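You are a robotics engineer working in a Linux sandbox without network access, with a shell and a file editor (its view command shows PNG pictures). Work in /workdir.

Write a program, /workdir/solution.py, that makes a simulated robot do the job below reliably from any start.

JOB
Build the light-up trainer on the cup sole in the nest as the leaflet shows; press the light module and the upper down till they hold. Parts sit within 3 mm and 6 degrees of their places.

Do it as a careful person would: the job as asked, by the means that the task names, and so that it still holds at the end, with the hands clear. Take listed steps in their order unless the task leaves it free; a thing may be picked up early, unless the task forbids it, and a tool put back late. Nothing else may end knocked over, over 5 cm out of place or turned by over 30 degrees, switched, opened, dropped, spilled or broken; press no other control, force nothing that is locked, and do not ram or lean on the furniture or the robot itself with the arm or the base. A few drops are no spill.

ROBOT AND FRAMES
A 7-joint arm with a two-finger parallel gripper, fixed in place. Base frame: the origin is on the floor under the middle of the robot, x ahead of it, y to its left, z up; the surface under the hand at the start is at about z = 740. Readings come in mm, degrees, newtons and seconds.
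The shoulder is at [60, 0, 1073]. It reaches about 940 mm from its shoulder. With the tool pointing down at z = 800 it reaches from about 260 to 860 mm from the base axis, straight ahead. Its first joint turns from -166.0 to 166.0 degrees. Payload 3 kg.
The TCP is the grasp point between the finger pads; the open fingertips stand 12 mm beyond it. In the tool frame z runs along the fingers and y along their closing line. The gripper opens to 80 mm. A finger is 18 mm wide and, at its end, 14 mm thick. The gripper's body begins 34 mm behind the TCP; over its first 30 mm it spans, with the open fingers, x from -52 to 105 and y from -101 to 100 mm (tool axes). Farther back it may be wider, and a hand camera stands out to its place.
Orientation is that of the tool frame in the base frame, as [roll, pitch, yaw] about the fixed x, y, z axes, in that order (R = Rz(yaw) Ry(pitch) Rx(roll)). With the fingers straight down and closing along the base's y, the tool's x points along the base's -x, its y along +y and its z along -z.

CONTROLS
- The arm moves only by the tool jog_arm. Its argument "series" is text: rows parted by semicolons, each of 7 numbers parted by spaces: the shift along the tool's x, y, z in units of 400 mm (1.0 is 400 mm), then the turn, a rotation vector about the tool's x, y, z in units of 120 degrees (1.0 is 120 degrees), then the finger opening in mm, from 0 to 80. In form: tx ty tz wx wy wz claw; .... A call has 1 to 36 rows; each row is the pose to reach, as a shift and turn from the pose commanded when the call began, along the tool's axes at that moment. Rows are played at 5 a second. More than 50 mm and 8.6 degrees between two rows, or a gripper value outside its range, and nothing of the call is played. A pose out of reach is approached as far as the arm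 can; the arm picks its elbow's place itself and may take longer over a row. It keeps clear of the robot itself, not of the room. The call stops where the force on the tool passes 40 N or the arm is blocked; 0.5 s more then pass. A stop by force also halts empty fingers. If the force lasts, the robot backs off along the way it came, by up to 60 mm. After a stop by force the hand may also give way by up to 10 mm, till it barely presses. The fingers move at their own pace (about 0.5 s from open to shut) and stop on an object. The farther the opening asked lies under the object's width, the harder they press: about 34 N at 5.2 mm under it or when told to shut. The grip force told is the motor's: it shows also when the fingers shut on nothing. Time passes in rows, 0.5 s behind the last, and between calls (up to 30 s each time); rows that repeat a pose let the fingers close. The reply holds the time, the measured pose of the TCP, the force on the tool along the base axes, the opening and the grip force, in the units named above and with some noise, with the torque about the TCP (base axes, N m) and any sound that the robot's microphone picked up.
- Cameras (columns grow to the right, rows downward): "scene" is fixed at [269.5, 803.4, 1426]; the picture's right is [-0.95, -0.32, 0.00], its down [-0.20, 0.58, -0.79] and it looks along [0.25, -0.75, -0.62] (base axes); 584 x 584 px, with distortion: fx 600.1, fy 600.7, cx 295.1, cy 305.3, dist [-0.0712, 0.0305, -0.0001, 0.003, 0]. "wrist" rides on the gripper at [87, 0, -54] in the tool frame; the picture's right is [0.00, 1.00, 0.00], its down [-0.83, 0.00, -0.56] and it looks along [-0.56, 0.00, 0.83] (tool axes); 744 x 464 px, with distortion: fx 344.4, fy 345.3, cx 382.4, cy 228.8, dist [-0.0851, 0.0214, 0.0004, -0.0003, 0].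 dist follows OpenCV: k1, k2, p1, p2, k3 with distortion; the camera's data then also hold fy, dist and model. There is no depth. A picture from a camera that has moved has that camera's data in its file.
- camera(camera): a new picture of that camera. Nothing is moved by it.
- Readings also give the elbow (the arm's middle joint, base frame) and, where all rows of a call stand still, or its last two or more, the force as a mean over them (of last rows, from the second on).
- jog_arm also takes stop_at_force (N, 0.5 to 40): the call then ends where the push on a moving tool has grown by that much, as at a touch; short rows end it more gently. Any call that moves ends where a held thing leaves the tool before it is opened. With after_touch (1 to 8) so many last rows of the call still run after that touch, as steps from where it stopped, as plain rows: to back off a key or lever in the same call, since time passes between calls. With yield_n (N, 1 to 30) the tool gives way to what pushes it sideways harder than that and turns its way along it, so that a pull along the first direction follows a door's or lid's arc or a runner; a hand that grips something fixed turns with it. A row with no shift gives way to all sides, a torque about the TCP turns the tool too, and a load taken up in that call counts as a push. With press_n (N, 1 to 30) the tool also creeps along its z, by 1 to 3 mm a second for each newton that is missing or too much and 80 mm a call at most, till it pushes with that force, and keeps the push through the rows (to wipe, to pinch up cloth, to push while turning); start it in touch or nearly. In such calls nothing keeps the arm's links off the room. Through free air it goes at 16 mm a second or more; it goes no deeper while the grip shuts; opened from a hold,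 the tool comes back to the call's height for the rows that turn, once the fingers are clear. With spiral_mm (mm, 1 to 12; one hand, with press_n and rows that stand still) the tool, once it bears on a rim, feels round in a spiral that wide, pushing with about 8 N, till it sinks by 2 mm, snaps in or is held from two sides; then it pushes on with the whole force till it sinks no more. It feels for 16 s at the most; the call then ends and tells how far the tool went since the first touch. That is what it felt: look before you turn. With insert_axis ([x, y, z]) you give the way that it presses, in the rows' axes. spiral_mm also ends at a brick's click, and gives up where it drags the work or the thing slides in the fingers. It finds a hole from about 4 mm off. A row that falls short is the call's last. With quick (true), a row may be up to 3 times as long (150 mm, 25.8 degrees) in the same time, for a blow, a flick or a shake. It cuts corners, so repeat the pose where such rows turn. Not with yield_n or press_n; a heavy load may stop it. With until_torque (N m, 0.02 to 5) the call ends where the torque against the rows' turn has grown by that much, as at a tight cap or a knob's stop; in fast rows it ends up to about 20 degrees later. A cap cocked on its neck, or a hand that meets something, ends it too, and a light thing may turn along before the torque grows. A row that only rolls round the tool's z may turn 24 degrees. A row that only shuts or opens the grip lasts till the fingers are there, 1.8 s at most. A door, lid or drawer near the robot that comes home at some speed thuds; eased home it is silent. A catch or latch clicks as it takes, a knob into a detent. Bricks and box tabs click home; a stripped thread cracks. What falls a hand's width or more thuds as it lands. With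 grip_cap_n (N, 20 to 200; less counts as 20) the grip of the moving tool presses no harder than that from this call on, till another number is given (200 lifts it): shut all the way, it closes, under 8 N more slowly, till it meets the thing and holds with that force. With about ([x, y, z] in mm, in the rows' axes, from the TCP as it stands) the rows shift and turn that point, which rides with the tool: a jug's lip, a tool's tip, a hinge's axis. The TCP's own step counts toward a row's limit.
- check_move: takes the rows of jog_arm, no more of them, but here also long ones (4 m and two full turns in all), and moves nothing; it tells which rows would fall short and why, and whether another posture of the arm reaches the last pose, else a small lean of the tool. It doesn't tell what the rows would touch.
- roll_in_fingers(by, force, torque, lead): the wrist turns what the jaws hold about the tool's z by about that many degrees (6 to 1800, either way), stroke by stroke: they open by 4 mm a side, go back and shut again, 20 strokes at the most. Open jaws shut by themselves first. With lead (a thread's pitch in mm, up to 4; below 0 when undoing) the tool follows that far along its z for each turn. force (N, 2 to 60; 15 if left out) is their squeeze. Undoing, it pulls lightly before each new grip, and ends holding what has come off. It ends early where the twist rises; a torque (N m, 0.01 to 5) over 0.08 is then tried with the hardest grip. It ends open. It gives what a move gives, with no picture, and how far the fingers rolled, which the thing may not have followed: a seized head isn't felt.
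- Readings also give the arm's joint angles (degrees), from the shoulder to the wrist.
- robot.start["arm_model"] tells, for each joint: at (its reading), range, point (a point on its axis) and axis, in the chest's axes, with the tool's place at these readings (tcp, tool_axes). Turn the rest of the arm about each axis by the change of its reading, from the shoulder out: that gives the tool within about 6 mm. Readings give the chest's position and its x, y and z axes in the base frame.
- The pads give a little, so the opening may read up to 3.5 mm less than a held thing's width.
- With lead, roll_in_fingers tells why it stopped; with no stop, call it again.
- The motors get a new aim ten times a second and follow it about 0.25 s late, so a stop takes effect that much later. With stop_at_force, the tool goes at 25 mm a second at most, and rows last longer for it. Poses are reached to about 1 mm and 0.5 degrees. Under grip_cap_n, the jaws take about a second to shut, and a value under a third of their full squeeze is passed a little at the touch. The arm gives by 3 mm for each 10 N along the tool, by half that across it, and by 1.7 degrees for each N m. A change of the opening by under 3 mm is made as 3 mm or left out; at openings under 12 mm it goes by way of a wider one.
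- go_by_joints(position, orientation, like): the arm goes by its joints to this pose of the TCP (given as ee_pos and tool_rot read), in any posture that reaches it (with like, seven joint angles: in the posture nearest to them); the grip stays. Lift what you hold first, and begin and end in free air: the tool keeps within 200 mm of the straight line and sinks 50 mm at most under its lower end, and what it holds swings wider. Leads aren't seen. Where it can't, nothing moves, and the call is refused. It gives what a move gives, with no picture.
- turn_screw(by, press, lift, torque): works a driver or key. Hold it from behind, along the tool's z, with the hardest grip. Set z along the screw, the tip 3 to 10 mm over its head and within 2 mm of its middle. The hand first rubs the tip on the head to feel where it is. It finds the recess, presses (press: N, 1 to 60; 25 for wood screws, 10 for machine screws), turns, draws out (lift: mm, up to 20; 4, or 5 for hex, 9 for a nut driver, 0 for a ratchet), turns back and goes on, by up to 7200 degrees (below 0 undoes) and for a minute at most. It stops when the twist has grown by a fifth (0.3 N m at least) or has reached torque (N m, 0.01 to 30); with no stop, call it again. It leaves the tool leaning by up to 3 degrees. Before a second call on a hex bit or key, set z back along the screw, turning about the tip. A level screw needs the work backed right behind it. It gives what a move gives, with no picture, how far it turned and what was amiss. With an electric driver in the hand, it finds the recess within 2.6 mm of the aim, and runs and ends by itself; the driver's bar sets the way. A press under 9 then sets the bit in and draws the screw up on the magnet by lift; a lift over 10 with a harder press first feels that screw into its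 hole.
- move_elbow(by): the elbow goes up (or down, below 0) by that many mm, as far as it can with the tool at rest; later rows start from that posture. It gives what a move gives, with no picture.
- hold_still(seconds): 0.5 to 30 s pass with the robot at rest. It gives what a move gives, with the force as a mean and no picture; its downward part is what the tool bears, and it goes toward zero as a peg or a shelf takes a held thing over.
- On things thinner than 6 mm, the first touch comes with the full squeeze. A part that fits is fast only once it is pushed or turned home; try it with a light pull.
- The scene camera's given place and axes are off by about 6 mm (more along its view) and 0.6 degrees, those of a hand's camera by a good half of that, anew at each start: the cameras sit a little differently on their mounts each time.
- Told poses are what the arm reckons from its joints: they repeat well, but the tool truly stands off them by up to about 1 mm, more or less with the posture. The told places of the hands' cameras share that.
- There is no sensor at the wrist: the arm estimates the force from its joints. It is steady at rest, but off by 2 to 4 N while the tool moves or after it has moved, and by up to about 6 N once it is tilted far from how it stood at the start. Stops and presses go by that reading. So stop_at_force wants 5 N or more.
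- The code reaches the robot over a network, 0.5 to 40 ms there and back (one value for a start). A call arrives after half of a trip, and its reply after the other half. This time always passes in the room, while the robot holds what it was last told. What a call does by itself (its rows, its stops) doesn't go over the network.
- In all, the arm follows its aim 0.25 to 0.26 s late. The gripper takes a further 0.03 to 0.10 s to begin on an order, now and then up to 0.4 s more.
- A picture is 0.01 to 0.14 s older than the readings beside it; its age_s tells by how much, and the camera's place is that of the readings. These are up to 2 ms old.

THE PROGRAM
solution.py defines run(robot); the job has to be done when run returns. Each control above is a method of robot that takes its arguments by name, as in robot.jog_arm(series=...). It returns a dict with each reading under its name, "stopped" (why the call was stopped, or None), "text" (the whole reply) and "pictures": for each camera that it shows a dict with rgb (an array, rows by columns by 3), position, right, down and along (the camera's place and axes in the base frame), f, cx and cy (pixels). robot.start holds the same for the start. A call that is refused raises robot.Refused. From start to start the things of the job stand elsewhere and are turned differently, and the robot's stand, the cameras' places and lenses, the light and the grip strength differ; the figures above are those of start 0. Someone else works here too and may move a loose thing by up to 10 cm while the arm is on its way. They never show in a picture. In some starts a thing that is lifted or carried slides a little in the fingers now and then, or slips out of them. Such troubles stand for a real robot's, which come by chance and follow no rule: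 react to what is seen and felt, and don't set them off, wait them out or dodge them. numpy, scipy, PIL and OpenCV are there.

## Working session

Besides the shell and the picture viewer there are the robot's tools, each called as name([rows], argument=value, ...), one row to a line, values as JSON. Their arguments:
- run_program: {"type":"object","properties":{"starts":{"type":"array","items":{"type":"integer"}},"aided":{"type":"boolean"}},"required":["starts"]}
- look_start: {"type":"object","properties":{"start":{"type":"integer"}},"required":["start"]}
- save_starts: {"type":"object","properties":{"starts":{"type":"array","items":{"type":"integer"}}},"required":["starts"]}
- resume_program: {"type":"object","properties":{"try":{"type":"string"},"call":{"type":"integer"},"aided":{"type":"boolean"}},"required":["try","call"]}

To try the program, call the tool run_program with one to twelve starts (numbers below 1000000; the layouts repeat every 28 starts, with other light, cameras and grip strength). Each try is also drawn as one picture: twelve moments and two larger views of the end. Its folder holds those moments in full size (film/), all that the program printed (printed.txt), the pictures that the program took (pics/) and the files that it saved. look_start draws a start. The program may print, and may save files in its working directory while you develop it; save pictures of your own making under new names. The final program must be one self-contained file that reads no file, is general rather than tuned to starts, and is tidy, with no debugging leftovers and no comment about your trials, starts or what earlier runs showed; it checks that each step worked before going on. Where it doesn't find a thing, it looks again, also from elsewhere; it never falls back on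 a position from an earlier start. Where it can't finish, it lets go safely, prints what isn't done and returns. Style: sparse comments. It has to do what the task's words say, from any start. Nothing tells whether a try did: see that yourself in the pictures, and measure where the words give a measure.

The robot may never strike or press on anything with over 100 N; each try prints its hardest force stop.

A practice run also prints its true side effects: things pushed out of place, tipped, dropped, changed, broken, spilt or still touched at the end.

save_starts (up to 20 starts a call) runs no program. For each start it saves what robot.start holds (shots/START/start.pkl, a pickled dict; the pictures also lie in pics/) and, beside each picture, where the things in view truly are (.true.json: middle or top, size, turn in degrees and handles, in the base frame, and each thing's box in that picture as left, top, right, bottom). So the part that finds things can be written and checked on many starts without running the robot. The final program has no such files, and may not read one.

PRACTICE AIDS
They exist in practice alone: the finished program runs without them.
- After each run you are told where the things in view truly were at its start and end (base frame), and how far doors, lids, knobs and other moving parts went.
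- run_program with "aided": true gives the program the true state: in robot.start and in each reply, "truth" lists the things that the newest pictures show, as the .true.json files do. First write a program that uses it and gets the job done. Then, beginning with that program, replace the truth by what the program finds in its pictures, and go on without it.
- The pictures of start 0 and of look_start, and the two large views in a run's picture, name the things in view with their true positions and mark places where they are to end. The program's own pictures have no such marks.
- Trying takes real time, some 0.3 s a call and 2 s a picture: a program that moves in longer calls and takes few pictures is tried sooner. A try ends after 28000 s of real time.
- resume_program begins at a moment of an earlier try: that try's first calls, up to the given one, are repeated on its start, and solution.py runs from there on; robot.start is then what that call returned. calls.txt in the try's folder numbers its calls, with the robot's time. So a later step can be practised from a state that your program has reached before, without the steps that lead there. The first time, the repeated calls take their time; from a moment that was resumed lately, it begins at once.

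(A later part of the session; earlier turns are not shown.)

```bash
cd /workdir/dev; cat src/20_vision.py
```

```text
# ---------------------------------------------------------------- pictures

def fill(canvas, uv, value=1):
    cv2.fillPoly(canvas, [np.int32(np.clip(uv, -3e4, 3e4) * 16)], value, shift=4)


def hull(uv):
    return cv2.convexHull(np.float32(uv), returnPoints=False)[:, 0]


def dilate(mask, r):
    return cv2.dilate(np.uint8(mask), cv2.getStructuringElement(cv2.MORPH_ELLIPSE, (2 * r + 1,) * 2)) > 0


def inside(outline, points):
    """Signed distance of each point to an outline, positive inside."""
    o = np.float32(outline)
    return np.array([cv2.pointPolygonTest(o, (float(x), float(y)), True) for x, y in np.atleast_2d(points)[:, :2]])


class View:
    """One picture, white-balanced so that the bench top is 1."""

    def __init__(self, reply, camera='wrist', mount=Pose()):
        self.pic = pic = reply['pictures'][camera]
        axes = Rotation.from_matrix(vec(pic['right'], pic['down'], pic['along']).T).as_matrix()
        self.told = Pose(pic['position'], axes)
        self.eye = self.told @ mount
        self.tool = self.told @ CAMERA.inv
        self.focal = vec(pic['f'], pic.get('fy', pic['f']))
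        self.centre = vec(pic['cx'], pic['cy'])
        self.dist = vec(*pic.get('dist', [0] * 5))
        rgb = np.float32(pic['rgb'])
        self.shape = rgb.shape[:2]
        some = rgb[::4, ::4].reshape(-1, 3)
        level = some.mean(1)
        pale = (np.ptp(some, axis=1) < 0.22 * level) & (level >= np.percentile(level, 40))
        white = np.median(some[pale] if pale.sum() > 200 else some, 0)
        self.rgb = cv2.GaussianBlur(rgb / np.float32(white), (0, 0), 0.7)
        self.grey = self.rgb.mean(2)
        self.hue, self.sat, _ = cv2.split(cv2.cvtColor(self.rgb, cv2.COLOR_RGB2HSV))
        self.coloured, self.likeness = cache(self.coloured), cache(self.likeness)
        self.hidden = np.zeros(self.shape, bool)
        if camera == 'wrist':
            self.hidden = dilate(self.cover([self.tool(h) for h in finger_hulls(reply['width'])]),
                                 3 if mount.p.any() else 14)

    def project(self, points, eye=None):
        eye = eye or self.eye
        c = (np.atleast_2d(points) - eye.p) @ eye.R
        depth = np.maximum(c[:, 2], np.hypot(c[:, 0], c[:, 1]) / 2.2 + 1e-6)
        x, y = c[:, 0] / depth, c[:, 1] / depth
        k1, k2, p1, p2, k3 = self.dist
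        r = x * x + y * y
        return np.c_[x * k + 2 * p1 * x * y + p2 * (r + 2 * x * x),
                     y * k + p1 * (r + 2 * y * y) + 2 * p2 * x * y] * self.focal + self.centre

    def rays(self, uv):
        n = (np.atleast_2d(uv) - self.centre) / self.focal
        n = cv2.undistortPoints(n.reshape(-1, 1, 2), np.eye(3), self.dist).reshape(-1, 2)
        return lift(n, 1.0) @ self.eye.R.T

    def on_level(self, uv, z):
        d = self.rays(uv)
        return self.eye.p + d * ((z - self.eye.p[2]) / np.minimum(d[:, 2], -1e-3))[:, None]

    def sees(self, uv, margin=2):
        ok = np.all((uv >= margin) & (uv < vec(*self.shape[::-1]) - 1 - margin), 1)
        k = np.int32(np.round(uv[ok]))
        ok[ok] = ~self.hidden[k[:, 1], k[:, 0]]
        return ok

    def cover(self, solids):
        """The pixels that these convex solids take up."""
        canvas = np.zeros(self.shape, np.uint8)
        for points in solids:
            uv = self.project(points)
            fill(canvas, uv[hull(uv)])
        return canvas > 0

    def without(self, solids, margin=3):
        """This view with what the solids take up left out."""
        view = copy(self)
        view.hidden = self.hidden | dilate(self.cover(solids), margin)
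        return view

    def from_above(self, image, frame, half, mm):
        """The image laid onto the xy plane of a frame; NaN where it isn't seen."""
        x, y = np.meshgrid(*[np.arange(-round(h / mm), round(h / mm) + 1) * mm for h in half])
        uv = np.float32(self.project(frame(lift(np.c_[x.ravel(), y.ravel()], 0.0)))).reshape(*x.shape, 2)
        image = np.where(self.hidden, np.float32(np.nan), np.float32(image))
        return cv2.remap(image, uv, None, cv2.INTER_LINEAR, borderValue=np.nan)

    def coloured(self, colour):
        if colour == DARK:
            return (self.grey < 0.42) & (self.sat < 0.4)
        if colour == PALE:
            return (self.grey > 0.42) & (self.sat < 0.3)
        low, high, least = colour
        return ((self.hue - low) % 360 < high - low) & (self.sat > least) & (self.grey > 0.1)

    def likeness(self, colour):
        """An image that falls off at the outline of a thing of this colour."""
        if colour in (DARK, PALE):
            return np.minimum(self.grey, 0.9) * (1 if colour == PALE else -1)
        middle, half = (colour[0] + colour[1]) / 2, (colour[1] - colour[0]) / 2
        return self.sat * np.clip(1.6 - abs(wrap(self.hue - middle)) / (half + 22), 0, 1)

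    def edges(self, image, uv, normal, reach, least):
        """The steepest fall of the image along each normal."""
        t = np.arange(-reach - 1, reach + 1.01, 0.25)
        at = uv[:, None] + normal[:, None] * t[:, None]
        profile = map_coordinates(image, [at[..., 1], at[..., 0]], order=1, mode='nearest')
        fall, t = profile[:, :-8] - profile[:, 8:], t[4:-4]
        k, top = fall.argmax(1), fall.max(1)
        weight = np.maximum(fall - 0.6 * top[:, None], 0) * (abs(t - t[k, None]) < 2)
        found = uv + normal * ((weight * t).sum(1) / (weight.sum(1) + 1e-9))[:, None]
        return found, (k > 0) & (k < len(t) - 1) & (top > least) & self.sees(found) & self.sees(uv)


def solve(misfit, x, scale, spread, rounds=4):
    """Robust Gauss-Newton. Residuals are weighed against `scale`, and x is drawn to 0 against `spread`."""
    x = np.array(x, float)
    stiff = np.ones(len(x)) / np.square(spread)
    for _ in range(rounds):
        r = misfit(x)
        J = np.array([(misfit(x + step) - r) / 0.01 for step in 0.01 * np.eye(len(x))])
        Jw = J / (scale ** 2 + r * r / 2)
        x -= np.linalg.solve(Jw @ J.T + np.diag(stiff), Jw @ r + stiff * x)
    return x


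# ---------------------------------------------------------------- the nest and its pockets

def nest_candidates(view):
    """Rough poses of dark frames with a pale inside and a pale surround, best first."""
    mm, half = 5.0, 1100
    grey = view.from_above(view.grey, flat(0, 0, TABLE + FLOOR, 0), (half, half), mm)
    seen = np.isfinite(grey)
    dark = np.where(seen, np.clip((0.66 - np.nan_to_num(grey)) / 0.16, 0, 1), 0.4).astype(np.float32)
    best, turned = np.full(dark.shape, -9.0), np.zeros(dark.shape)
    for yaw in range(0, 180, 6):
        kernel = np.zeros((81, 81), np.float32)
        for outline, zone in ((rounded(350, 200, 40), 1), (rounded(310, 160, 20), 0), (rounded(264, 128, 6), 2),
                              (rounded(232, 92, 40), 0), (rounded(190, 60, 28), 3)):
            fill(kernel, outline @ rz(yaw)[:2, :2].T / mm + 40, zone)
        kernel = sum(w * (kernel == zone) / np.sum(kernel == zone) for zone, w in ((1, -0.8), (2, 1), (3, -0.6)))
        score = cv2.filter2D(dark, -1, np.float32(kernel))
        turned[score > best] = yaw
        best = np.maximum(best, score)
    found = []
    while len(found) < 3 and best.max() > 0.12:
        row, col = np.unravel_index(best.argmax(), best.shape)
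        found.append((best.max(), flat(col * mm - half, row * mm - half, TABLE + FLOOR, turned[row, col])))
        cv2.circle(best, (int(col), int(row)), 24, -9, -1)
    return found


def match_pockets(view, rough):
    """The pose near a rough one, either way round, at which the pattern of pockets fits best."""
    pattern = np.ones((61, 201), np.float32)
    for pocket in POCKETS:
        fill(pattern, pocket.outline + (100, 30), 0)
    pattern = cv2.GaussianBlur(pattern, (0, 0), 0.8)
    best = (-1, rough)
    for yaw in np.r_[-14:15:2, 166:195:2]:
        frame = rough @ flat(0, 0, 0, yaw)
        grey = np.nan_to_num(view.from_above(view.grey, frame, (145, 75), 1.0), nan=0.6)
        score = cv2.matchTemplate(grey, pattern, cv2.TM_CCOEFF_NORMED)
        row, col = np.unravel_index(score.argmax(), score.shape)
        if score.max() > best[0]:
            best = (score.max(), frame @ flat(col - 45, row - 45, 0, 0))
    return best


def pocket_edges(view, eye, sole, pockets, reach):
    """Model points on the rims of empty pockets, where they show in the picture, and the normals there."""
    points, side = map(np.vstack, zip(*[along(p.outline, 2.5) for p in pockets]))
    points = lift(points, 0.0)
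    uv = view.project(sole(points), eye)
    tangent = unit(view.project(sole(points + lift(side, 0.0)), eye) - uv)
    normal = np.c_[-tangent[:, 1], tangent[:, 0]]
    found, ok = view.edges(-view.grey, uv, normal, reach, 0.045)
    sight = sole.inv(eye.p) - points
    clear = inside(WALL, points + sight * (RIM + 1) / sight[:, 2:]) > 0
    ok &= clear
    return points[ok], found[ok], normal[ok]


def calibrate(views, sole):
    """The hand camera's offset on its mount and the sole's pose, from views all round."""
    def unpack(x):
        return Pose(x[:3], turn(x[3:6])), sole.moved(np.r_[x[6:9], 0, 0, x[9]])

    def misfit(x):
        mount, pose = unpack(x)
        return np.concatenate([np.sum((v.project(pose(P), v.told @ mount) - uv) * n, 1)
                               for v, (P, uv, n) in zip(views, seen)])

    x = np.zeros(10)
    rough = [match_pockets(v, sole)[1] for v in views]
    seen = [pocket_edges(v, v.eye, pose, POCKETS, 5) for v, pose in zip(views, rough)]
    for reach, scale in ((4, 3.0), (2.5, 0.8), (2, 0.4), (2, 0.4)):
        x = solve(misfit, x, scale, (1, 1, 1, 0.15, 0.15, 0.15, 20, 20, 0.2, 5), 6)
        error = np.median(abs(misfit(x)))
        mount, pose = unpack(x)
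        seen = [pocket_edges(v, v.told @ mount, pose, POCKETS, reach) for v in views]
    return mount, pose, error


def track_sole(view, sole, pockets):
    """The sole has a little play in the nest: its pose as the rims of these empty pockets show it."""
    def misfit(x):
        return np.sum((view.project(sole.moved(x @ ON_LEVEL)(P)) - uv) * n, 1)

    x = np.zeros(3)
    for reach in (6, 3, 2):
        P, uv, n = pocket_edges(view, view.eye, sole.moved(x @ ON_LEVEL), pockets, reach)
        if len(P) < 15:
            return sole
        x = solve(misfit, x, reach / 5, (0.7, 0.7, 0.15))
    log('track', x, len(P), round(np.median(abs(misfit(x))), 2))  #D
    return sole.moved(x @ ON_LEVEL) if np.median(abs(misfit(x))) < 0.5 else sole


# ---------------------------------------------------------------- parts

class Part:
    def __init__(self, kind, pose, score=1.0):
        self.kind, self.pose, self.score = kind, pose, score
        self.solid, self.middle = kind.solid.at(pose), pose(kind.middle)
        self.upright = pose.tilt < 8
        self.on_bench = abs(self.solid.low[2] - TABLE) < (3 if kind.small else 8) and any(
            self.alike(rest.R[2], pose.R[2]) > 0.99 for rest in kind.rests)

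    def alike(self, a, b):
        """The cosine between two directions in the part's frame, allowing for its symmetry."""
        if not self.kind.period:
            a, b = [vec(np.hypot(*d[:2]), d[2]) for d in (a, b)]
        return abs(a) @ abs(b) if self.kind.small else a @ b

    def sits_at(self, seat):
        off = seat.inv @ self.pose
        askew = abs(wrap(off.yaw, self.kind.period)) if self.kind.period else 0
        return np.hypot(*off.p[:2]) < 2.6 and abs(off.p[2]) < 3 and off.tilt < 6 and askew < 4.5


def outline_edges(view, patch, pose, reach):
    """Points on a patch's outline, the edges found near them, the normals there, and how many were in sight."""
    uv = view.project(pose(patch.points))
    a = hull(uv)
    b = np.roll(a, -1)
    s = np.r_[0, np.cumsum(np.linalg.norm(uv[b] - uv[a], axis=1))]
    at = (np.linspace(0, 1, int(np.clip(s[-1] / 2, 24, 160)), endpoint=False) + 0.001) * s[-1]
    k = np.searchsorted(s, at) - 1
    a, b = a[k], b[k]
    points = patch.points[a] + (patch.points[b] - patch.points[a]) * ((at - s[k]) / (s[k + 1] - s[k]))[:, None]
    tangent = unit(uv[b] - uv[a])
    normal = np.c_[tangent[:, 1], -tangent[:, 0]]
    start = view.project(pose(points))
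    found, ok = view.edges(view.likeness(patch.colour), start, normal, reach, 0.1)
    return points[ok], found[ok], normal[ok], max(view.sees(start).sum(), 0.4 * len(ok))


def fit(views, kind, pose, free, reaches, spread=30.0):
    """Moves a pose along the free directions till the part's outlines lie on edges; also gives the share that do."""
    def misfit(x):
        moved = pose.moved(x @ free)
        return np.concatenate([np.sum((v.project(moved(P)) - uv) * n, 1) for v, P, uv, n, _ in seen])

    x, share = np.zeros(len(free)), 0.0
    for reach in reaches:
        now = pose.moved(x @ free)
        seen = [(v, *outline_edges(v, patch, now, reach))
                for v in views for patch in kind.patches if patch.shows(now, v.eye)]
        if sum(len(s[1]) for s in seen) < 10:
            return pose, 0.0
        x = solve(misfit, x, max(0.4, reach / 4), spread, 3)
        share = np.sum(abs(misfit(x)) < (0.8 if kind.small else 2)) / sum(s[-1] for s in seen)
    return pose.moved(x @ free), share


def filled(view, kind, pose):
    """How much of a part's patches has the right colour at this pose, and how much of them is in sight."""
    right, shown = [], []
    for patch in kind.patches:
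        if patch.shows(pose, view.eye):
            uv = view.project(pose(patch.samples))
            seen = view.sees(uv)
            col, row = np.int32(np.round(uv[seen])).T
            right.append(view.coloured(patch.colour)[row, col].sum() / len(uv))
            shown.append(seen.mean())
    return sum(right) / max(sum(shown), 1e-9), np.mean(shown)


def overlap(view, blob, points):
    """Intersection over union of a convex solid's outline with a blob of pixels."""
    uv = view.project(points)
    low = np.int32(np.floor(uv.min(0))) - 1
    size = np.int32(np.ceil(uv.max(0))) + 2 - low
    canvas = np.zeros(size[::-1], np.uint8)
    fill(canvas, (uv[hull(uv)] - uv.mean(0)) * (1 - 1.0 / size.mean()) + uv.mean(0) - low)
    shown = view.sees(np.argwhere(canvas)[:, ::-1] + low, 0).sum()
    k = blob - low
    k = k[np.all((k >= 0) & (k < size), 1)]
    both = canvas[k[:, 1], k[:, 0]].sum()
    return both / (shown + len(blob) - both + 1e-9)


def resting(kind, rest, yaw, point, place):
    """The pose of a part that rests on the bench with one of its points over a place."""
    pose = flat(0, 0, TABLE, yaw) @ rest
    return pose + (place - pose(point)) * (1, 1, 0)


def disc_side(view, pose):
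    """A pose of the light module, turned over if its pale disc shows that to be needed."""
    over = pose @ Pose(HEIGHT * UP, rx(180))
    facing, away = (pose, over) if pose.inv(view.eye.p)[2] > HEIGHT / 2 else (over, pose)
    col, row = view.project(facing(lift(disc(4, 8), HEIGHT))).T
    return facing if np.mean(map_coordinates(view.grey, [row, col], order=1, mode='nearest')) > 0.42 else away


def fit_small(view, kind, blob):
    """The resting pose of a small part that best explains a blob of pixels."""
    tries = []
    for n, rest in enumerate(kind.rests):
        place = view.on_level(blob.mean(0), TABLE + rest(kind.middle)[2])[0]
        span = kind.period or (180 if n else 1)
        poses = [resting(kind, rest, yaw, kind.middle, place) for yaw in range(0, span, 10)]
        fits = np.array([overlap(view, blob, p(kind.points)) for p in poses])
        peaks = [k for k in np.argsort(-fits) if fits[k] >= max(fits[k - 1], fits[(k + 1) % len(fits)])]
        tries += [(fits[k], poses[k]) for k in peaks[:2]]
    parts = []
    for first, pose in tries:
        if first >= max(0.4, max(t[0] for t in tries) - 0.15):
            pose, share = fit([view], kind, disc_side(view, pose) if kind is MODULE else pose, ON_LEVEL, (5, 3, 2))
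            score = (overlap(view, blob, pose(kind.points)) + share) / 2
            parts.append(Part(kind, pose, score - (0.06 if pose.tilt > 8 else 0)))
    return max(parts, key=lambda p: p.score, default=None)


def fit_large(view, kind, contour):
    """The resting pose of the midsole or the upper whose first patch best explains a contour."""
    anchor = kind.patches[0].middle if kind is UPPER else kind.middle
    tries = []
    for rest in kind.rests:
        ring = view.on_level(contour, TABLE + rest(anchor)[2])
        place = vec(*cv2.minAreaRect(np.float32(ring[:, :2]))[0], 0)
        tries += [resting(kind, rest, yaw, anchor, place) for yaw in range(0, 360, 8)]
    parts = []
    for pose in sorted(tries, key=lambda p: -np.prod(np.power(filled(view, kind, p), (1, 0.3))))[:4]:
        pose, share = fit([view], kind, pose, ON_LEVEL, (14, 8, 5, 3))
        right, shown = filled(view, kind, pose)
        parts.append(Part(kind, pose, (right + min(1, share / 0.7)) / 2 * shown ** 0.3))
    return max(parts, key=lambda p: p.score)


def find_parts(view, kind, allowed):
    """All parts of a kind that rest on the bench, at places that allowed(point) accepts."""
    patch = kind.patches[0]
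    mask = cv2.morphologyEx(np.uint8(view.coloured(patch.colour) & ~view.hidden), cv2.MORPH_CLOSE, np.ones((3, 3)))
    parts = []
    for contour in cv2.findContours(mask, cv2.RETR_EXTERNAL, cv2.CHAIN_APPROX_SIMPLE)[0]:
        at = view.on_level(contour[:, 0].mean(0), TABLE + 8)[0]
        if cv2.contourArea(contour) < 25 or not allowed(at):
            continue
        canvas = np.zeros(view.shape, np.uint8)
        cv2.drawContours(canvas, [cv2.convexHull(contour) if kind is MODULE else contour], 0, 1, -1)
        blob = np.argwhere(canvas & ~view.hidden)[:, ::-1]
        uv = view.project(patch.points - patch.middle + at)
        size = len(blob) / cv2.contourArea(np.float32(uv[hull(uv)]))
        if not kind.small:
            parts += [fit_large(view, kind, contour[:, 0])] if size > (2 if kind is MIDSOLE else 0.1) else []
        elif 0.25 < size < 3.5:
            found = [fit_small(view, kind, blob)]
            if size > 1.2 and (not found[0] or found[0].score < 0.6):
                spread = blob - blob.mean(0)
                side = spread @ np.linalg.eigh(spread.T @ spread)[1][:, 1] > 0
                found = [fit_small(view, kind, blob[half]) for half in (side, ~side)]
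            parts += found
    return [p for p in parts if p and p.score > (0.5 if kind.small else 0.6)]


def blobs(view, kind):
    """The pixels of each area that has a kind's main colour and is not too large for it."""
    mask = np.uint8(view.coloured(kind.patches[0].colour) & ~view.hidden)
    _, labels, stats, centres = cv2.connectedComponentsWithStats(cv2.morphologyEx(mask, cv2.MORPH_OPEN, np.ones((3, 3))))
    span = 2.6 * kind.radius * view.focal[0] / (view.eye.p[2] - TABLE - 60)
    return [np.argwhere(labels == k)[:, ::-1] for k in range(1, len(stats))
            if stats[k, 4] > 40 and stats[k, 2:4].max() < span]


def crossing(views, pixels):
    """The point nearest to the rays through these pixels, and its distance from the first."""
    rays = [unit(view.rays(uv)[0]) for view, uv in zip(views, pixels)]
    across = [np.eye(3) - np.outer(d, d) for d in rays]
    point = np.linalg.solve(sum(across), sum(A @ view.eye.p for A, view in zip(across, views)))
    return point, np.linalg.norm(across[0] @ (point - views[0].eye.p))


def fit_anyhow(sightings, kind, place):
    """A part in any attitude that explains a blob in each of several views, by a narrowing random search."""
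    def project(view, points, R, p):
        return view.project((points @ R.transpose(0, 2, 1) + p[:, None]).reshape(-1, 3)).reshape(len(p), -1, 2)

    def merit(R, p):
        total = 0
        for view, extents, distance in zip(views, outlines, distances):
            scale = view.focal[0] / np.linalg.norm(place - view.eye.p) * kind.radius / 8
            uv = project(view, kind.main, R, p)
            short = np.maximum(extents - (uv @ compass).max(1), 0)
            beyond = map_coordinates(distance, uv.T[::-1], order=1).T
            total -= np.log1p(np.square(short / scale)).mean(1) + np.log1p(np.square(beyond / scale)).mean(1)
            for mark in kind.marks:
                col, row = project(view, mark.samples, R, p).T
                hit = map_coordinates(np.uint8(view.coloured(mark.colour)), [row, col], order=0).mean(0)
                facing = np.sum(unit(view.eye.p - p - R @ mark.middle) * (R @ mark.faces), 1) > 0.3
                total += facing * (hit - 0.5)
        return total

    compass, rng, views = disc(1, 16).T, np.random.default_rng(0), [view for view, _ in sightings]
    outlines, distances = [(blob @ compass).max(0) + 0.5 for _, blob in sightings], []
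    for view, blob in sightings:
        other = np.uint8(~view.hidden)
        other[blob[:, 1], blob[:, 0]] = 0
        distances.append(cv2.distanceTransform(other, cv2.DIST_L2, 3))
    R = Rotation.from_quat(rng.normal(size=(4000, 4))).as_matrix()
    R = R[R[:, 2, 2] > (0.6 if kind is MIDSOLE else -0.5 if kind is UPPER else -1)]
    at = np.tile(place, (len(R), 1))
    anchor = (kind.main.min(0) + kind.main.max(0)) / 2
    for step in 0.8 ** np.arange(16):
        best = np.repeat(np.argsort(-merit(R, at - R @ anchor))[:40], 12)
        shake = step * rng.normal(size=(len(best), 6)) * (np.arange(len(best)) % 12 > 0)[:, None]
        R, at = turn(9 * shake[:, :3]) @ R[best], at[best] + shake[:, 3:] * kind.radius / 9
    over = kind.small and kind is not MODULE and R[0, 2, 2] < 0
    pose = Pose(at[0], R[0] @ rx(180 if over else 0)) @ Pose(-anchor)
    pose, share = fit(views, kind, pose, np.eye(6), (3, 2, 2) if kind.small else (10, 6, 4, 3), 3)
    return Part(kind, pose, (np.mean([filled(view, kind, pose)[0] for view in views]) + share) / 2)


def find_stray(views, kind, allowed):
    """The part of this kind that shows best in views from several sides, however it lies, or None."""
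    seen, places, parts = [(view, blobs(view, kind)) for view in views], [], []
    for (a, these), (b, those) in combinations(seen, 2):
        for one, other in product(these, those):
            place, miss = crossing((a, b), (one.mean(0), other.mean(0)))
            if miss < kind.radius / 4 and -8 < place[2] - TABLE < (100 if kind.small else 170) and allowed(place):
                places.append((min(len(one), len(other)), place))
    for _, place in sorted(places, key=lambda p: -p[0]):
        if len(parts) < 4 and all(np.linalg.norm(place - part.middle) > kind.radius for part in parts):
            sightings = []
            for view, found in seen:
                reach = kind.radius * view.focal[0] / np.linalg.norm(place - view.eye.p)
                near = [blob for blob in found if np.linalg.norm(blob.mean(0) - view.project(place)) < reach]
                sightings += [(view, np.vstack(near))] if near else []
            parts.append(fit_anyhow(sightings, kind, place))
    log('strays', [(p.pose, round(p.score, 2)) for p in parts])  #D
    return max([part for part in parts if part.score > 0.55], key=lambda part: part.score, default=None)
```

```bash
cd /workdir/dev; cat src/30_arm.py src/40_bench.py src/50_grips.py
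```

```text
# ---------------------------------------------------------------- the arm

TIP = vec(0, 0, 12)
HAND = [Solid(p) for p in (np.vstack([box(-22, 22, -101, 101, -34, -34), box(-32, 32, -103, 103, -105, -65)]),
                           box(-53, -25, -18, 18, -80, -37),
                           np.vstack([box(97, 97, -16, 16, -43, -43), box(76, 110, -16, 16, -80, -58)]),
                           box(-42, 42, -92, 104, -145, -100),
                           slab(disc(52, 8), -265, -100))]
SHANK = np.vstack([box(-9, 9, 9, 14, -1, -1), box(-10.5, 10.5, 12, 26, -34, -19)])
BALL = Solid(66 * np.vstack([lift(disc(0.72, 6), -0.75), lift(disc(1.08, 8), 0.0), lift(disc(0.72, 6), 0.75), UP, -UP]))


class Mishap(Exception):
    """A step went wrong and may be tried again."""


@cache
def finger_solids(width):
    """The pads with the gap between them, and the shanks."""
    half = width / 2 + 14
    return [Solid(box(-9, 9, -half, half, -6, 12))] + [Solid((SHANK + (0, width / 2, 0)) * (1, s, 1)) for s in (1, -1)]


def fingers(pose, width):
    return [piece.at(pose) for piece in finger_solids(round(width, 1))]


def pointing(at, yaw, lean=0.0):
    """A tool pose with the fingers down, or leaning about their closing line; the camera is on the -x side."""
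    return Pose(at, rz(yaw) @ DOWN @ ry(lean))


def back(pose, by):
    return pose @ Pose((0, 0, -by))


def line(a, b, step=40.0, swing=8.0):
    """Poses from a, exclusive, to b."""
    d, w = b.p - a.p, rotvec(b.R @ a.R.T)
    n = int(np.ceil(max(np.linalg.norm(d) / step, np.linalg.norm(w) / swing, 1e-6)))
    return [a.moved(np.r_[d, w] * k / n) for k in range(1, n + 1)]


class Arm:
    def __init__(self, robot):
        self.robot, self.mount, self.bias = robot, Pose(), np.zeros(3)
        model = robot.start['arm_model']
        chest = vec(*robot.start['chest position'])
        self.zero, self.limits = vec(*model['at']), vec(*model['range'])
        self.pivots, self.axes = vec(*model['point']) + chest, unit(vec(*model['axis']))
        self.tcp = Pose(chest + model['tcp'], Rotation.from_matrix(vec(*model['tool_axes']).T).as_matrix())
        self.shoulder = self.pivots[0]
        self.snaps, self.holding, self.let_go_at = 0, False, None
        self.read(robot.start)
        self.aim, self.claw = self.pose, self.width

    def read(self, reply):
        self.last = reply
        self.pose = Pose(self.bias + reply['ee_pos'], Rotation.from_euler('xyz', reply['tool_rot'], True).as_matrix())
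        self.width = reply['width']
        self.snaps += any('heard' in row and 'snap' in row for row in reply['text'].splitlines())

    def look(self):
        view = View({**self.last, **self.robot.camera(camera='wrist')}, 'wrist', self.mount)
        drift = 0.4 * (view.tool.p - self.pose.p)
        self.bias, self.pose, self.aim = self.bias + drift, self.pose + drift, self.aim + drift
        return view

    # Kinematics

    def polar(self, pose):
        """Bearing, radius and height about the shoulder, then the tool's yaw and lean relative to the bearing."""
        d = pose.p - self.shoulder
        R = rz(-heading(d)) @ pose.R @ DOWN
        axis = np.cross(UP, R[:, 2])
        lean = axis * np.degrees(np.arccos(np.clip(R[2, 2], -1, 1))) / (np.linalg.norm(axis) + 1e-12)
        yaw = wrap(heading((turn(-lean) @ R)[:, 0]) - 45) + 45
        return vec(heading(d), np.hypot(d[0], d[1]), pose.p[2], yaw, lean[0], lean[1])

    def unpolar(self, c):
        return flat(*self.shoulder[:2], 0, c[0]) @ Pose((c[1], 0, c[2]), turn([c[4], c[5], 0]) @ rz(c[3]) @ DOWN)

    def effort(self, a, b):
        """Degrees that the wrist has to turn between two poses."""
        return np.linalg.norm((self.polar(a) - self.polar(b))[3:])

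    def posture(self, pose, spare=7.0):
        """The places of the joints with the elbow up, or None where the pose is out of reach."""
        c = self.polar(pose)
        q = vec(c[0], 0.14 * (c[1] - 330), 0, 150 - 0.13 * (c[1] - 200), 0, 50, -c[3])
        free = [0, 1, 3, 4, 5, 6]
        for _ in range(14):
            T, places, axes = Pose(), [], []
            for pivot, axis, R in zip(self.pivots, self.axes, turn(self.axes * (q - self.zero)[:, None])):
                places.append(T(pivot))
                axes.append(T.R @ axis)
                T = T @ Pose(pivot - R @ pivot, R)
            T = T @ self.tcp
            error = np.r_[pose.p - T.p, 4 * rotvec(pose.R @ T.R.T)]
            if np.linalg.norm(error) < 1:
                inner = np.all((q > self.limits[:, 0] + spare) & (q < self.limits[:, 1] - spare))
                return places if inner and q[3] > 25 + spare else None
            J = np.c_[np.radians(np.cross(axes, T.p - vec(*places))), 4 * vec(*axes)][free]
            step = np.linalg.solve(J @ J.T + 0.01 * np.eye(6), J @ error)
            q[free] += step * min(1, 30 / abs(step).max())
        return None

    def room(self, pose, width, obstacles, enough, least=0.0, spare=7.0):
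        """The clearance of fingers, hand and forearm at a pose, up to `enough`; negative where it is under `least`."""
        room = min(clearance(fingers(pose, width), obstacles, enough),
                   clearance([piece.at(pose) for piece in HAND], obstacles, enough + 4) - 4)
        joints = self.posture(pose, spare) if room >= least else None
        if joints:
            forearm = [BALL.at(Pose(p)) for p in np.linspace(joints[3], joints[4], 6)]
            room = min(room, clearance(forearm, obstacles, enough))
        return room if joints and room >= least else -1.0

    def arc(self, a, b, step):
        """Poses from a, exclusive, to b, swinging about the shoulder and inside the last joint's range."""
        a, d = self.polar(a), self.polar(b) - self.polar(a)
        way = np.linalg.norm([np.radians(d[0]) * (a[1] + max(d[1], 0)), d[1], d[2]])
        swing = np.hypot(d[0] + d[3], np.hypot(d[4], d[5])) + 0.5 * min(abs(d[0]), np.hypot(d[4], d[5]))
        n = int(np.ceil(max(way / step, swing / (step / 5.5), 1e-6)))
        return [self.unpolar(a + d * k / n) for k in range(1, n + 1)]

    # Motion

    def play(self, poses, **options):
        """Runs through the poses; true where it was stopped on the way."""
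        for k in range(0, len(poses), 36):
            steps = [self.aim.inv @ pose for pose in poses[k:k + 36]]
            series = '; '.join('%.6f %.6f %.6f %.6f %.6f %.6f %.2f' % (*s.p / 400, *rotvec(s.R) / 120, self.claw)
                               for s in steps)
            self.read(self.robot.jog_arm(series=series, **options))
            self.aim = poses[k:k + 36][-1]
            off, askew = self.aim.gap(self.pose)
            if self.last['stopped'] or off > 2.5 or askew > 1.2 or 'press_n' in options:
                self.aim = self.pose
            if self.holding and self.width < self.claw + 2:
                self.holding, self.let_go_at = False, self.pose.p
                raise Mishap('the part left the fingers')
            if self.last['stopped']:
                return True
            if 'out of reach' in self.last['text'] and (off > 4 or askew > 2):
                raise Mishap('a pose was out of reach')
        return False

    def go(self, poses):
        if self.play(poses + poses[-1:]):
            raise Mishap('the arm was stopped: ' + self.last['stopped'])

    def move(self, pose, step=25.0):
        self.go(line(self.aim, pose, step, step / 5))

    def settle(self, pose, within=0.35):
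        """Goes to a pose nearby, aiming off by what the readings show to be left."""
        self.move(pose, 10)
        for _ in range(5):
            error = np.r_[self.pose.p - pose.p, rotvec(self.pose.R @ pose.R.T)]
            if np.linalg.norm(error[:3]) < within and abs(error[5]) < within:
                break
            aim = self.aim.moved(-0.6 * error)
            self.go([aim + 2.5 * UP, aim])

    def touch(self, pose, force=6.0, step=1.5):
        """Goes slowly toward a pose; true if it is stopped twice at one place on the way."""
        for _ in range(5):
            before = self.pose
            if not self.play(line(self.aim, pose, step, 2) + [pose], stop_at_force=force):
                return False
            if self.pose.gap(before)[0] < 0.7:
                break
        return True

    def press(self, force):
        self.play([self.aim] * 6, press_n=force)

    def open(self, width):
        if self.holding:
            self.let_go_at = self.pose.p
        self.holding, self.claw = False, float(np.clip(width, 0, 80))
        self.play([self.aim] * 2)

    def grip(self, width, doubt):
        """Shuts the fingers on something of about this width; true if that is what they find."""
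        self.open(width - doubt - 9)
        self.play([self.aim] * 2)
        self.holding = self.claw + 2 < self.width < width + doubt + 1.5 and self.last['gripper_force'] > 10
        return self.holding

    def raise_elbow(self):
        if abs(self.last['joint angles'][2]) > 15:
            self.read(self.robot.move_elbow(by=300))
            self.aim = self.pose


# ---------------------------------------------------------------- the bench
# Its frame: origin on the top under the sole, x along the bench, y away from the robot.

WORK_AREA = rounded(1160, 720, 10) + (-25, -20)
LEAFLET = Solid(np.vstack([box(-235, 265, 200, 440, 0, 0), box(-235, 265, 330, 440, 270, 270)]))
SURROUNDINGS = [Solid(box(-1500, 1500, -1500, 1500, -200, -1.5)), Solid(box(-1500, 1500, 410, 900, 0, 1200)),
                Solid(box(580, 1500, -300, 410, 0, 50)), LEAFLET]


class Bench:
    """What is known to stand where."""

    def __init__(self, sole, shoulder):
        self.sole, self.shoulder = sole, shoulder
        self.frame = flat(*sole.p[:2], TABLE, sole.yaw + (180 if sole.inv(shoulder)[1] > 0 else 0))
        self.nest, self.walls, self.cup = [s.at(sole) for s in NEST], [s.at(sole) for s in WALLS], CUP.at(sole)
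        self.fixed = [solid.at(self.frame) for solid in SURROUNDINGS] + self.nest
        self.loose, self.fitted = [], []

    def obstacles(self, but=None):
        """The cup counts as filled, except when a part is to be fetched from it."""
        cup = self.walls if but and not but.on_bench else [self.cup]
        return self.fixed + cup + [part.solid for part in self.loose + self.fitted if part is not but]

    def within(self, point):
        return inside(WORK_AREA, self.frame.inv(point))[0] > 0

    def unblocked(self, view, kind, on_bench=True):
        """The view without what may hide a part of this kind or be taken for one."""
        solids = [self.frame(LEAFLET.points + (0, 25, 0))]
        solids += [part.solid.points for part in self.loose if part.kind is UPPER]
        if on_bench:
            solids += [solid.points for solid in (*self.nest, self.cup)]
        else:
            solids += [part.solid.points for part in self.loose if part.kind is kind and part.on_bench]
            solids += [part.solid.points for part in self.fitted if part.kind is kind]
            if kind.small:
                sight = unit(self.sole.inv(view.eye.p) - lift(WALL, 0.0))
                solids += [wall.points for wall, s, n in zip(self.walls, sight, OUTWARD) if s[:2] @ n > -0.08]
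        return view if kind is UPPER else view.without(solids)

    def update(self, view, kinds=KINDS, distance=480):
        """Takes in what a picture shows of the parts on the bench; gives those that it found."""
        def near(point):
            return np.linalg.norm(point - view.eye.p) < distance and self.within(point)

        found = []
        for kind in kinds:
            clear = self.unblocked(view, kind)
            new = find_parts(clear, kind, near)
            if not kind.small:
                new = sorted(new, key=lambda part: part.score)[-1:]
            for old in [part for part in self.loose if part.kind is kind]:
                twins = [part for part in new if np.linalg.norm(part.middle - old.middle) < (14 if kind.small else 120)]
                right, shown = filled(clear, kind, old.pose)
                if twins and distance > 400 and twins[0].score < old.score and right > 0.6:
                    new.remove(twins[0])
                elif twins or (near(old.middle) and shown > 0.6 and right < 0.25):
                    self.loose.remove(old)
            self.loose += new
            found += new
        return found

    def spots(self, kind, near, obstacles):
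        """Places of open bench in easy reach, nearest first; if possible with room for the hand at any turn."""
        places = self.frame(vec(*[(x, y, 0) for x in range(-460, 381, 30) for y in range(-300, 121, 30)]))
        places = places[np.argsort(np.linalg.norm(places - near, axis=1))]
        reach = np.linalg.norm((places - self.shoulder)[:, :2], axis=1)
        edge = inside(WORK_AREA, self.frame.inv(places))
        for space, hand in ((65, 120), (50, 50)) if kind.small else ((135, 135), (110, 110), (60, 60)):
            zone = [Solid(slab(disc(space, 12), 2, 50)), Solid(slab(disc(hand, 12), 55, 200))]
            free = [p for p in places[(reach > 400) & (reach < 690) & (edge > space)]
                    if clearance([solid.at(Pose(p)) for solid in zone], obstacles, 1) > 0]
            if len(free) > 3:
                break
        return free


# ---------------------------------------------------------------- grips

BITE = 3.8
WAIST = vec(-3, 0.2)
LEANS = (0, 15, -15, 28, -28, 38, -38, 44)


class Grip:
    """The tool's pose in a part's frame, the part's width between the fingers, and the doubt about that width."""

    def __init__(self, pose, width, doubt=0.0):
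        self.pose, self.width, self.doubt = pose, width, doubt


def both_ways(pose, width, doubt=0.0):
    """A grip with the camera on either side."""
    return [Grip(pose @ flat(0, 0, 0, side), width, doubt) for side in (0, 180)]


def pocket_grips(pocket):
    """Only the top edge is taken, so that the part is in its pocket before the fingertips meet its neighbours."""
    tool = pointing(TIP + (*pocket.off, HEIGHT - BITE), pocket.yaw)
    return both_ways(tool, np.ptp(tool.inv(pocket.kind.points)[:, 1]))


def waist_grips(lean=0.0, shift=0.0):
    tips = pointing((*WAIST + (shift, 0), 1.5 + 9 * abs(np.sin(np.radians(lean)))), 0, lean)
    return both_ways(back(tips, TIP[2]), 40.6, 5)


def cone_grips(lean=0.0, skew=0.0):
    """The last's cone is taken lengthwise."""
    return both_ways(Pose((*CONE, UPPER_HEIGHT - 1), rz(skew) @ rx(-lean) @ rz(90) @ DOWN), 63.0)


def vamp_grips(part):
    """Grips between the sole and the vamp of an upper that lies on its side, the deepest and squarest first."""
    side, grips = np.sign(part.pose.R[2, 1]), []
    for x, lean, roll in product((40, 55, 70), (0, 15, 30, -10), (0, 10, 20, 30, 40)):
        height = np.interp(x, (40, 70), (56, 44))
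        for grip in both_ways(Pose((x, 10 * side, height / 2), rx(-side * (90 + roll)) @ DOWN @ ry(lean)), 0):
            for by in range(-2, 22, 2):
                if clearance([piece.at(back(grip.pose, by)) for piece in HAND], [UPPER.body], 4) >= 4:
                    grips.append((by + roll / 2 + x / 10, Grip(back(grip.pose, by), height + 8, 12)))
                    break
    return [grip for _, grip in sorted(grips, key=lambda g: g[0])]


def ways_to_move(part):
    """Grips on a part however it lies, each with the attitude to set it down in and a cost."""
    if part.kind is MIDSOLE:
        return [(grip, np.eye(3), abs(lean) + 2 * abs(shift))
                for lean in LEANS[:-1] for shift in (0, -8, -16) for grip in waist_grips(lean, shift)]
    if part.kind is UPPER:
        side = np.sign(part.pose.R[2, 1]) if part.pose.tilt > 45 else 0
        leans = side * vec(48, 55, 65, 78, 90, 102) if side else vec(0, 20, -20, 40, -40)
        # The upper's weight turns it a little further in the fingers.
        return [(grip, rx(7 * side), abs(lean) / 3 + abs(skew))
                for lean in leans for skew in (0, 10, -10, 20, -20) for grip in cone_grips(lean, skew)]
    return [move for yaw, cost in closing_lines(part) for move in ways_across(part, yaw, cost)]


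def closing_lines(part):
    """Headings across a small part, each with a cost that grows where the jaws would not meet it squarely."""
    widths = np.ptp(part.solid.points[:, :2] @ disc(1, 180)[:90].T, axis=0)
    square = [k for k in range(90) if widths[k] <= min(widths[k - 6], widths[k - 1], widths[k - 89], widths[k - 84])]
    slope = abs(np.roll(widths, 3) - np.roll(widths, -3))
    return [(2 * k, 0) for k in square] + [(2 * k, 60 * slope[k] + 60 * (widths[k] - widths.min() > 1))
                                           for k in range(0, 90, 9)]


def ways_across(part, yaw, cost):
    """A part that is tipped is turned about the closing line, far enough to fall upright."""
    R, moves = part.pose.R, []
    depths = ((3, 0), (-3, 20)) if part.on_bench else ((3, 0), (-1, 15), (-4, 40))
    for side, lean, (past, price), off in product((90, -90), LEANS, depths, [0] if part.on_bench else (0, 7, -7)):
        tool = pointing(part.middle, yaw + side, lean) @ Pose((off, 0, past - TIP[2]))
        tool += UP * max(0, part.solid.low[2] + 1.5 - min(f.low[2] for f in fingers(tool, 0)))
        grip = Grip(part.pose.inv @ tool, np.ptp(tool.inv(part.solid.points)[:, 1]), 0 if part.on_bench else 5)
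        price += cost + abs(lean) + 3 * abs(off)
        moves.append((grip, R, price + (300 if part.on_bench and not part.upright else 0)))
        for swing in (82, -82, 72, -72, 62, -62) if part.on_bench and not part.upright else ():
            turned = turn(tool.R[:, 1] * swing) @ R
            if turned[2, 2] > R[2, 2] + 0.5:
                moves.append((grip, turned, price + 3 * (90 - abs(swing))))
    return moves
```

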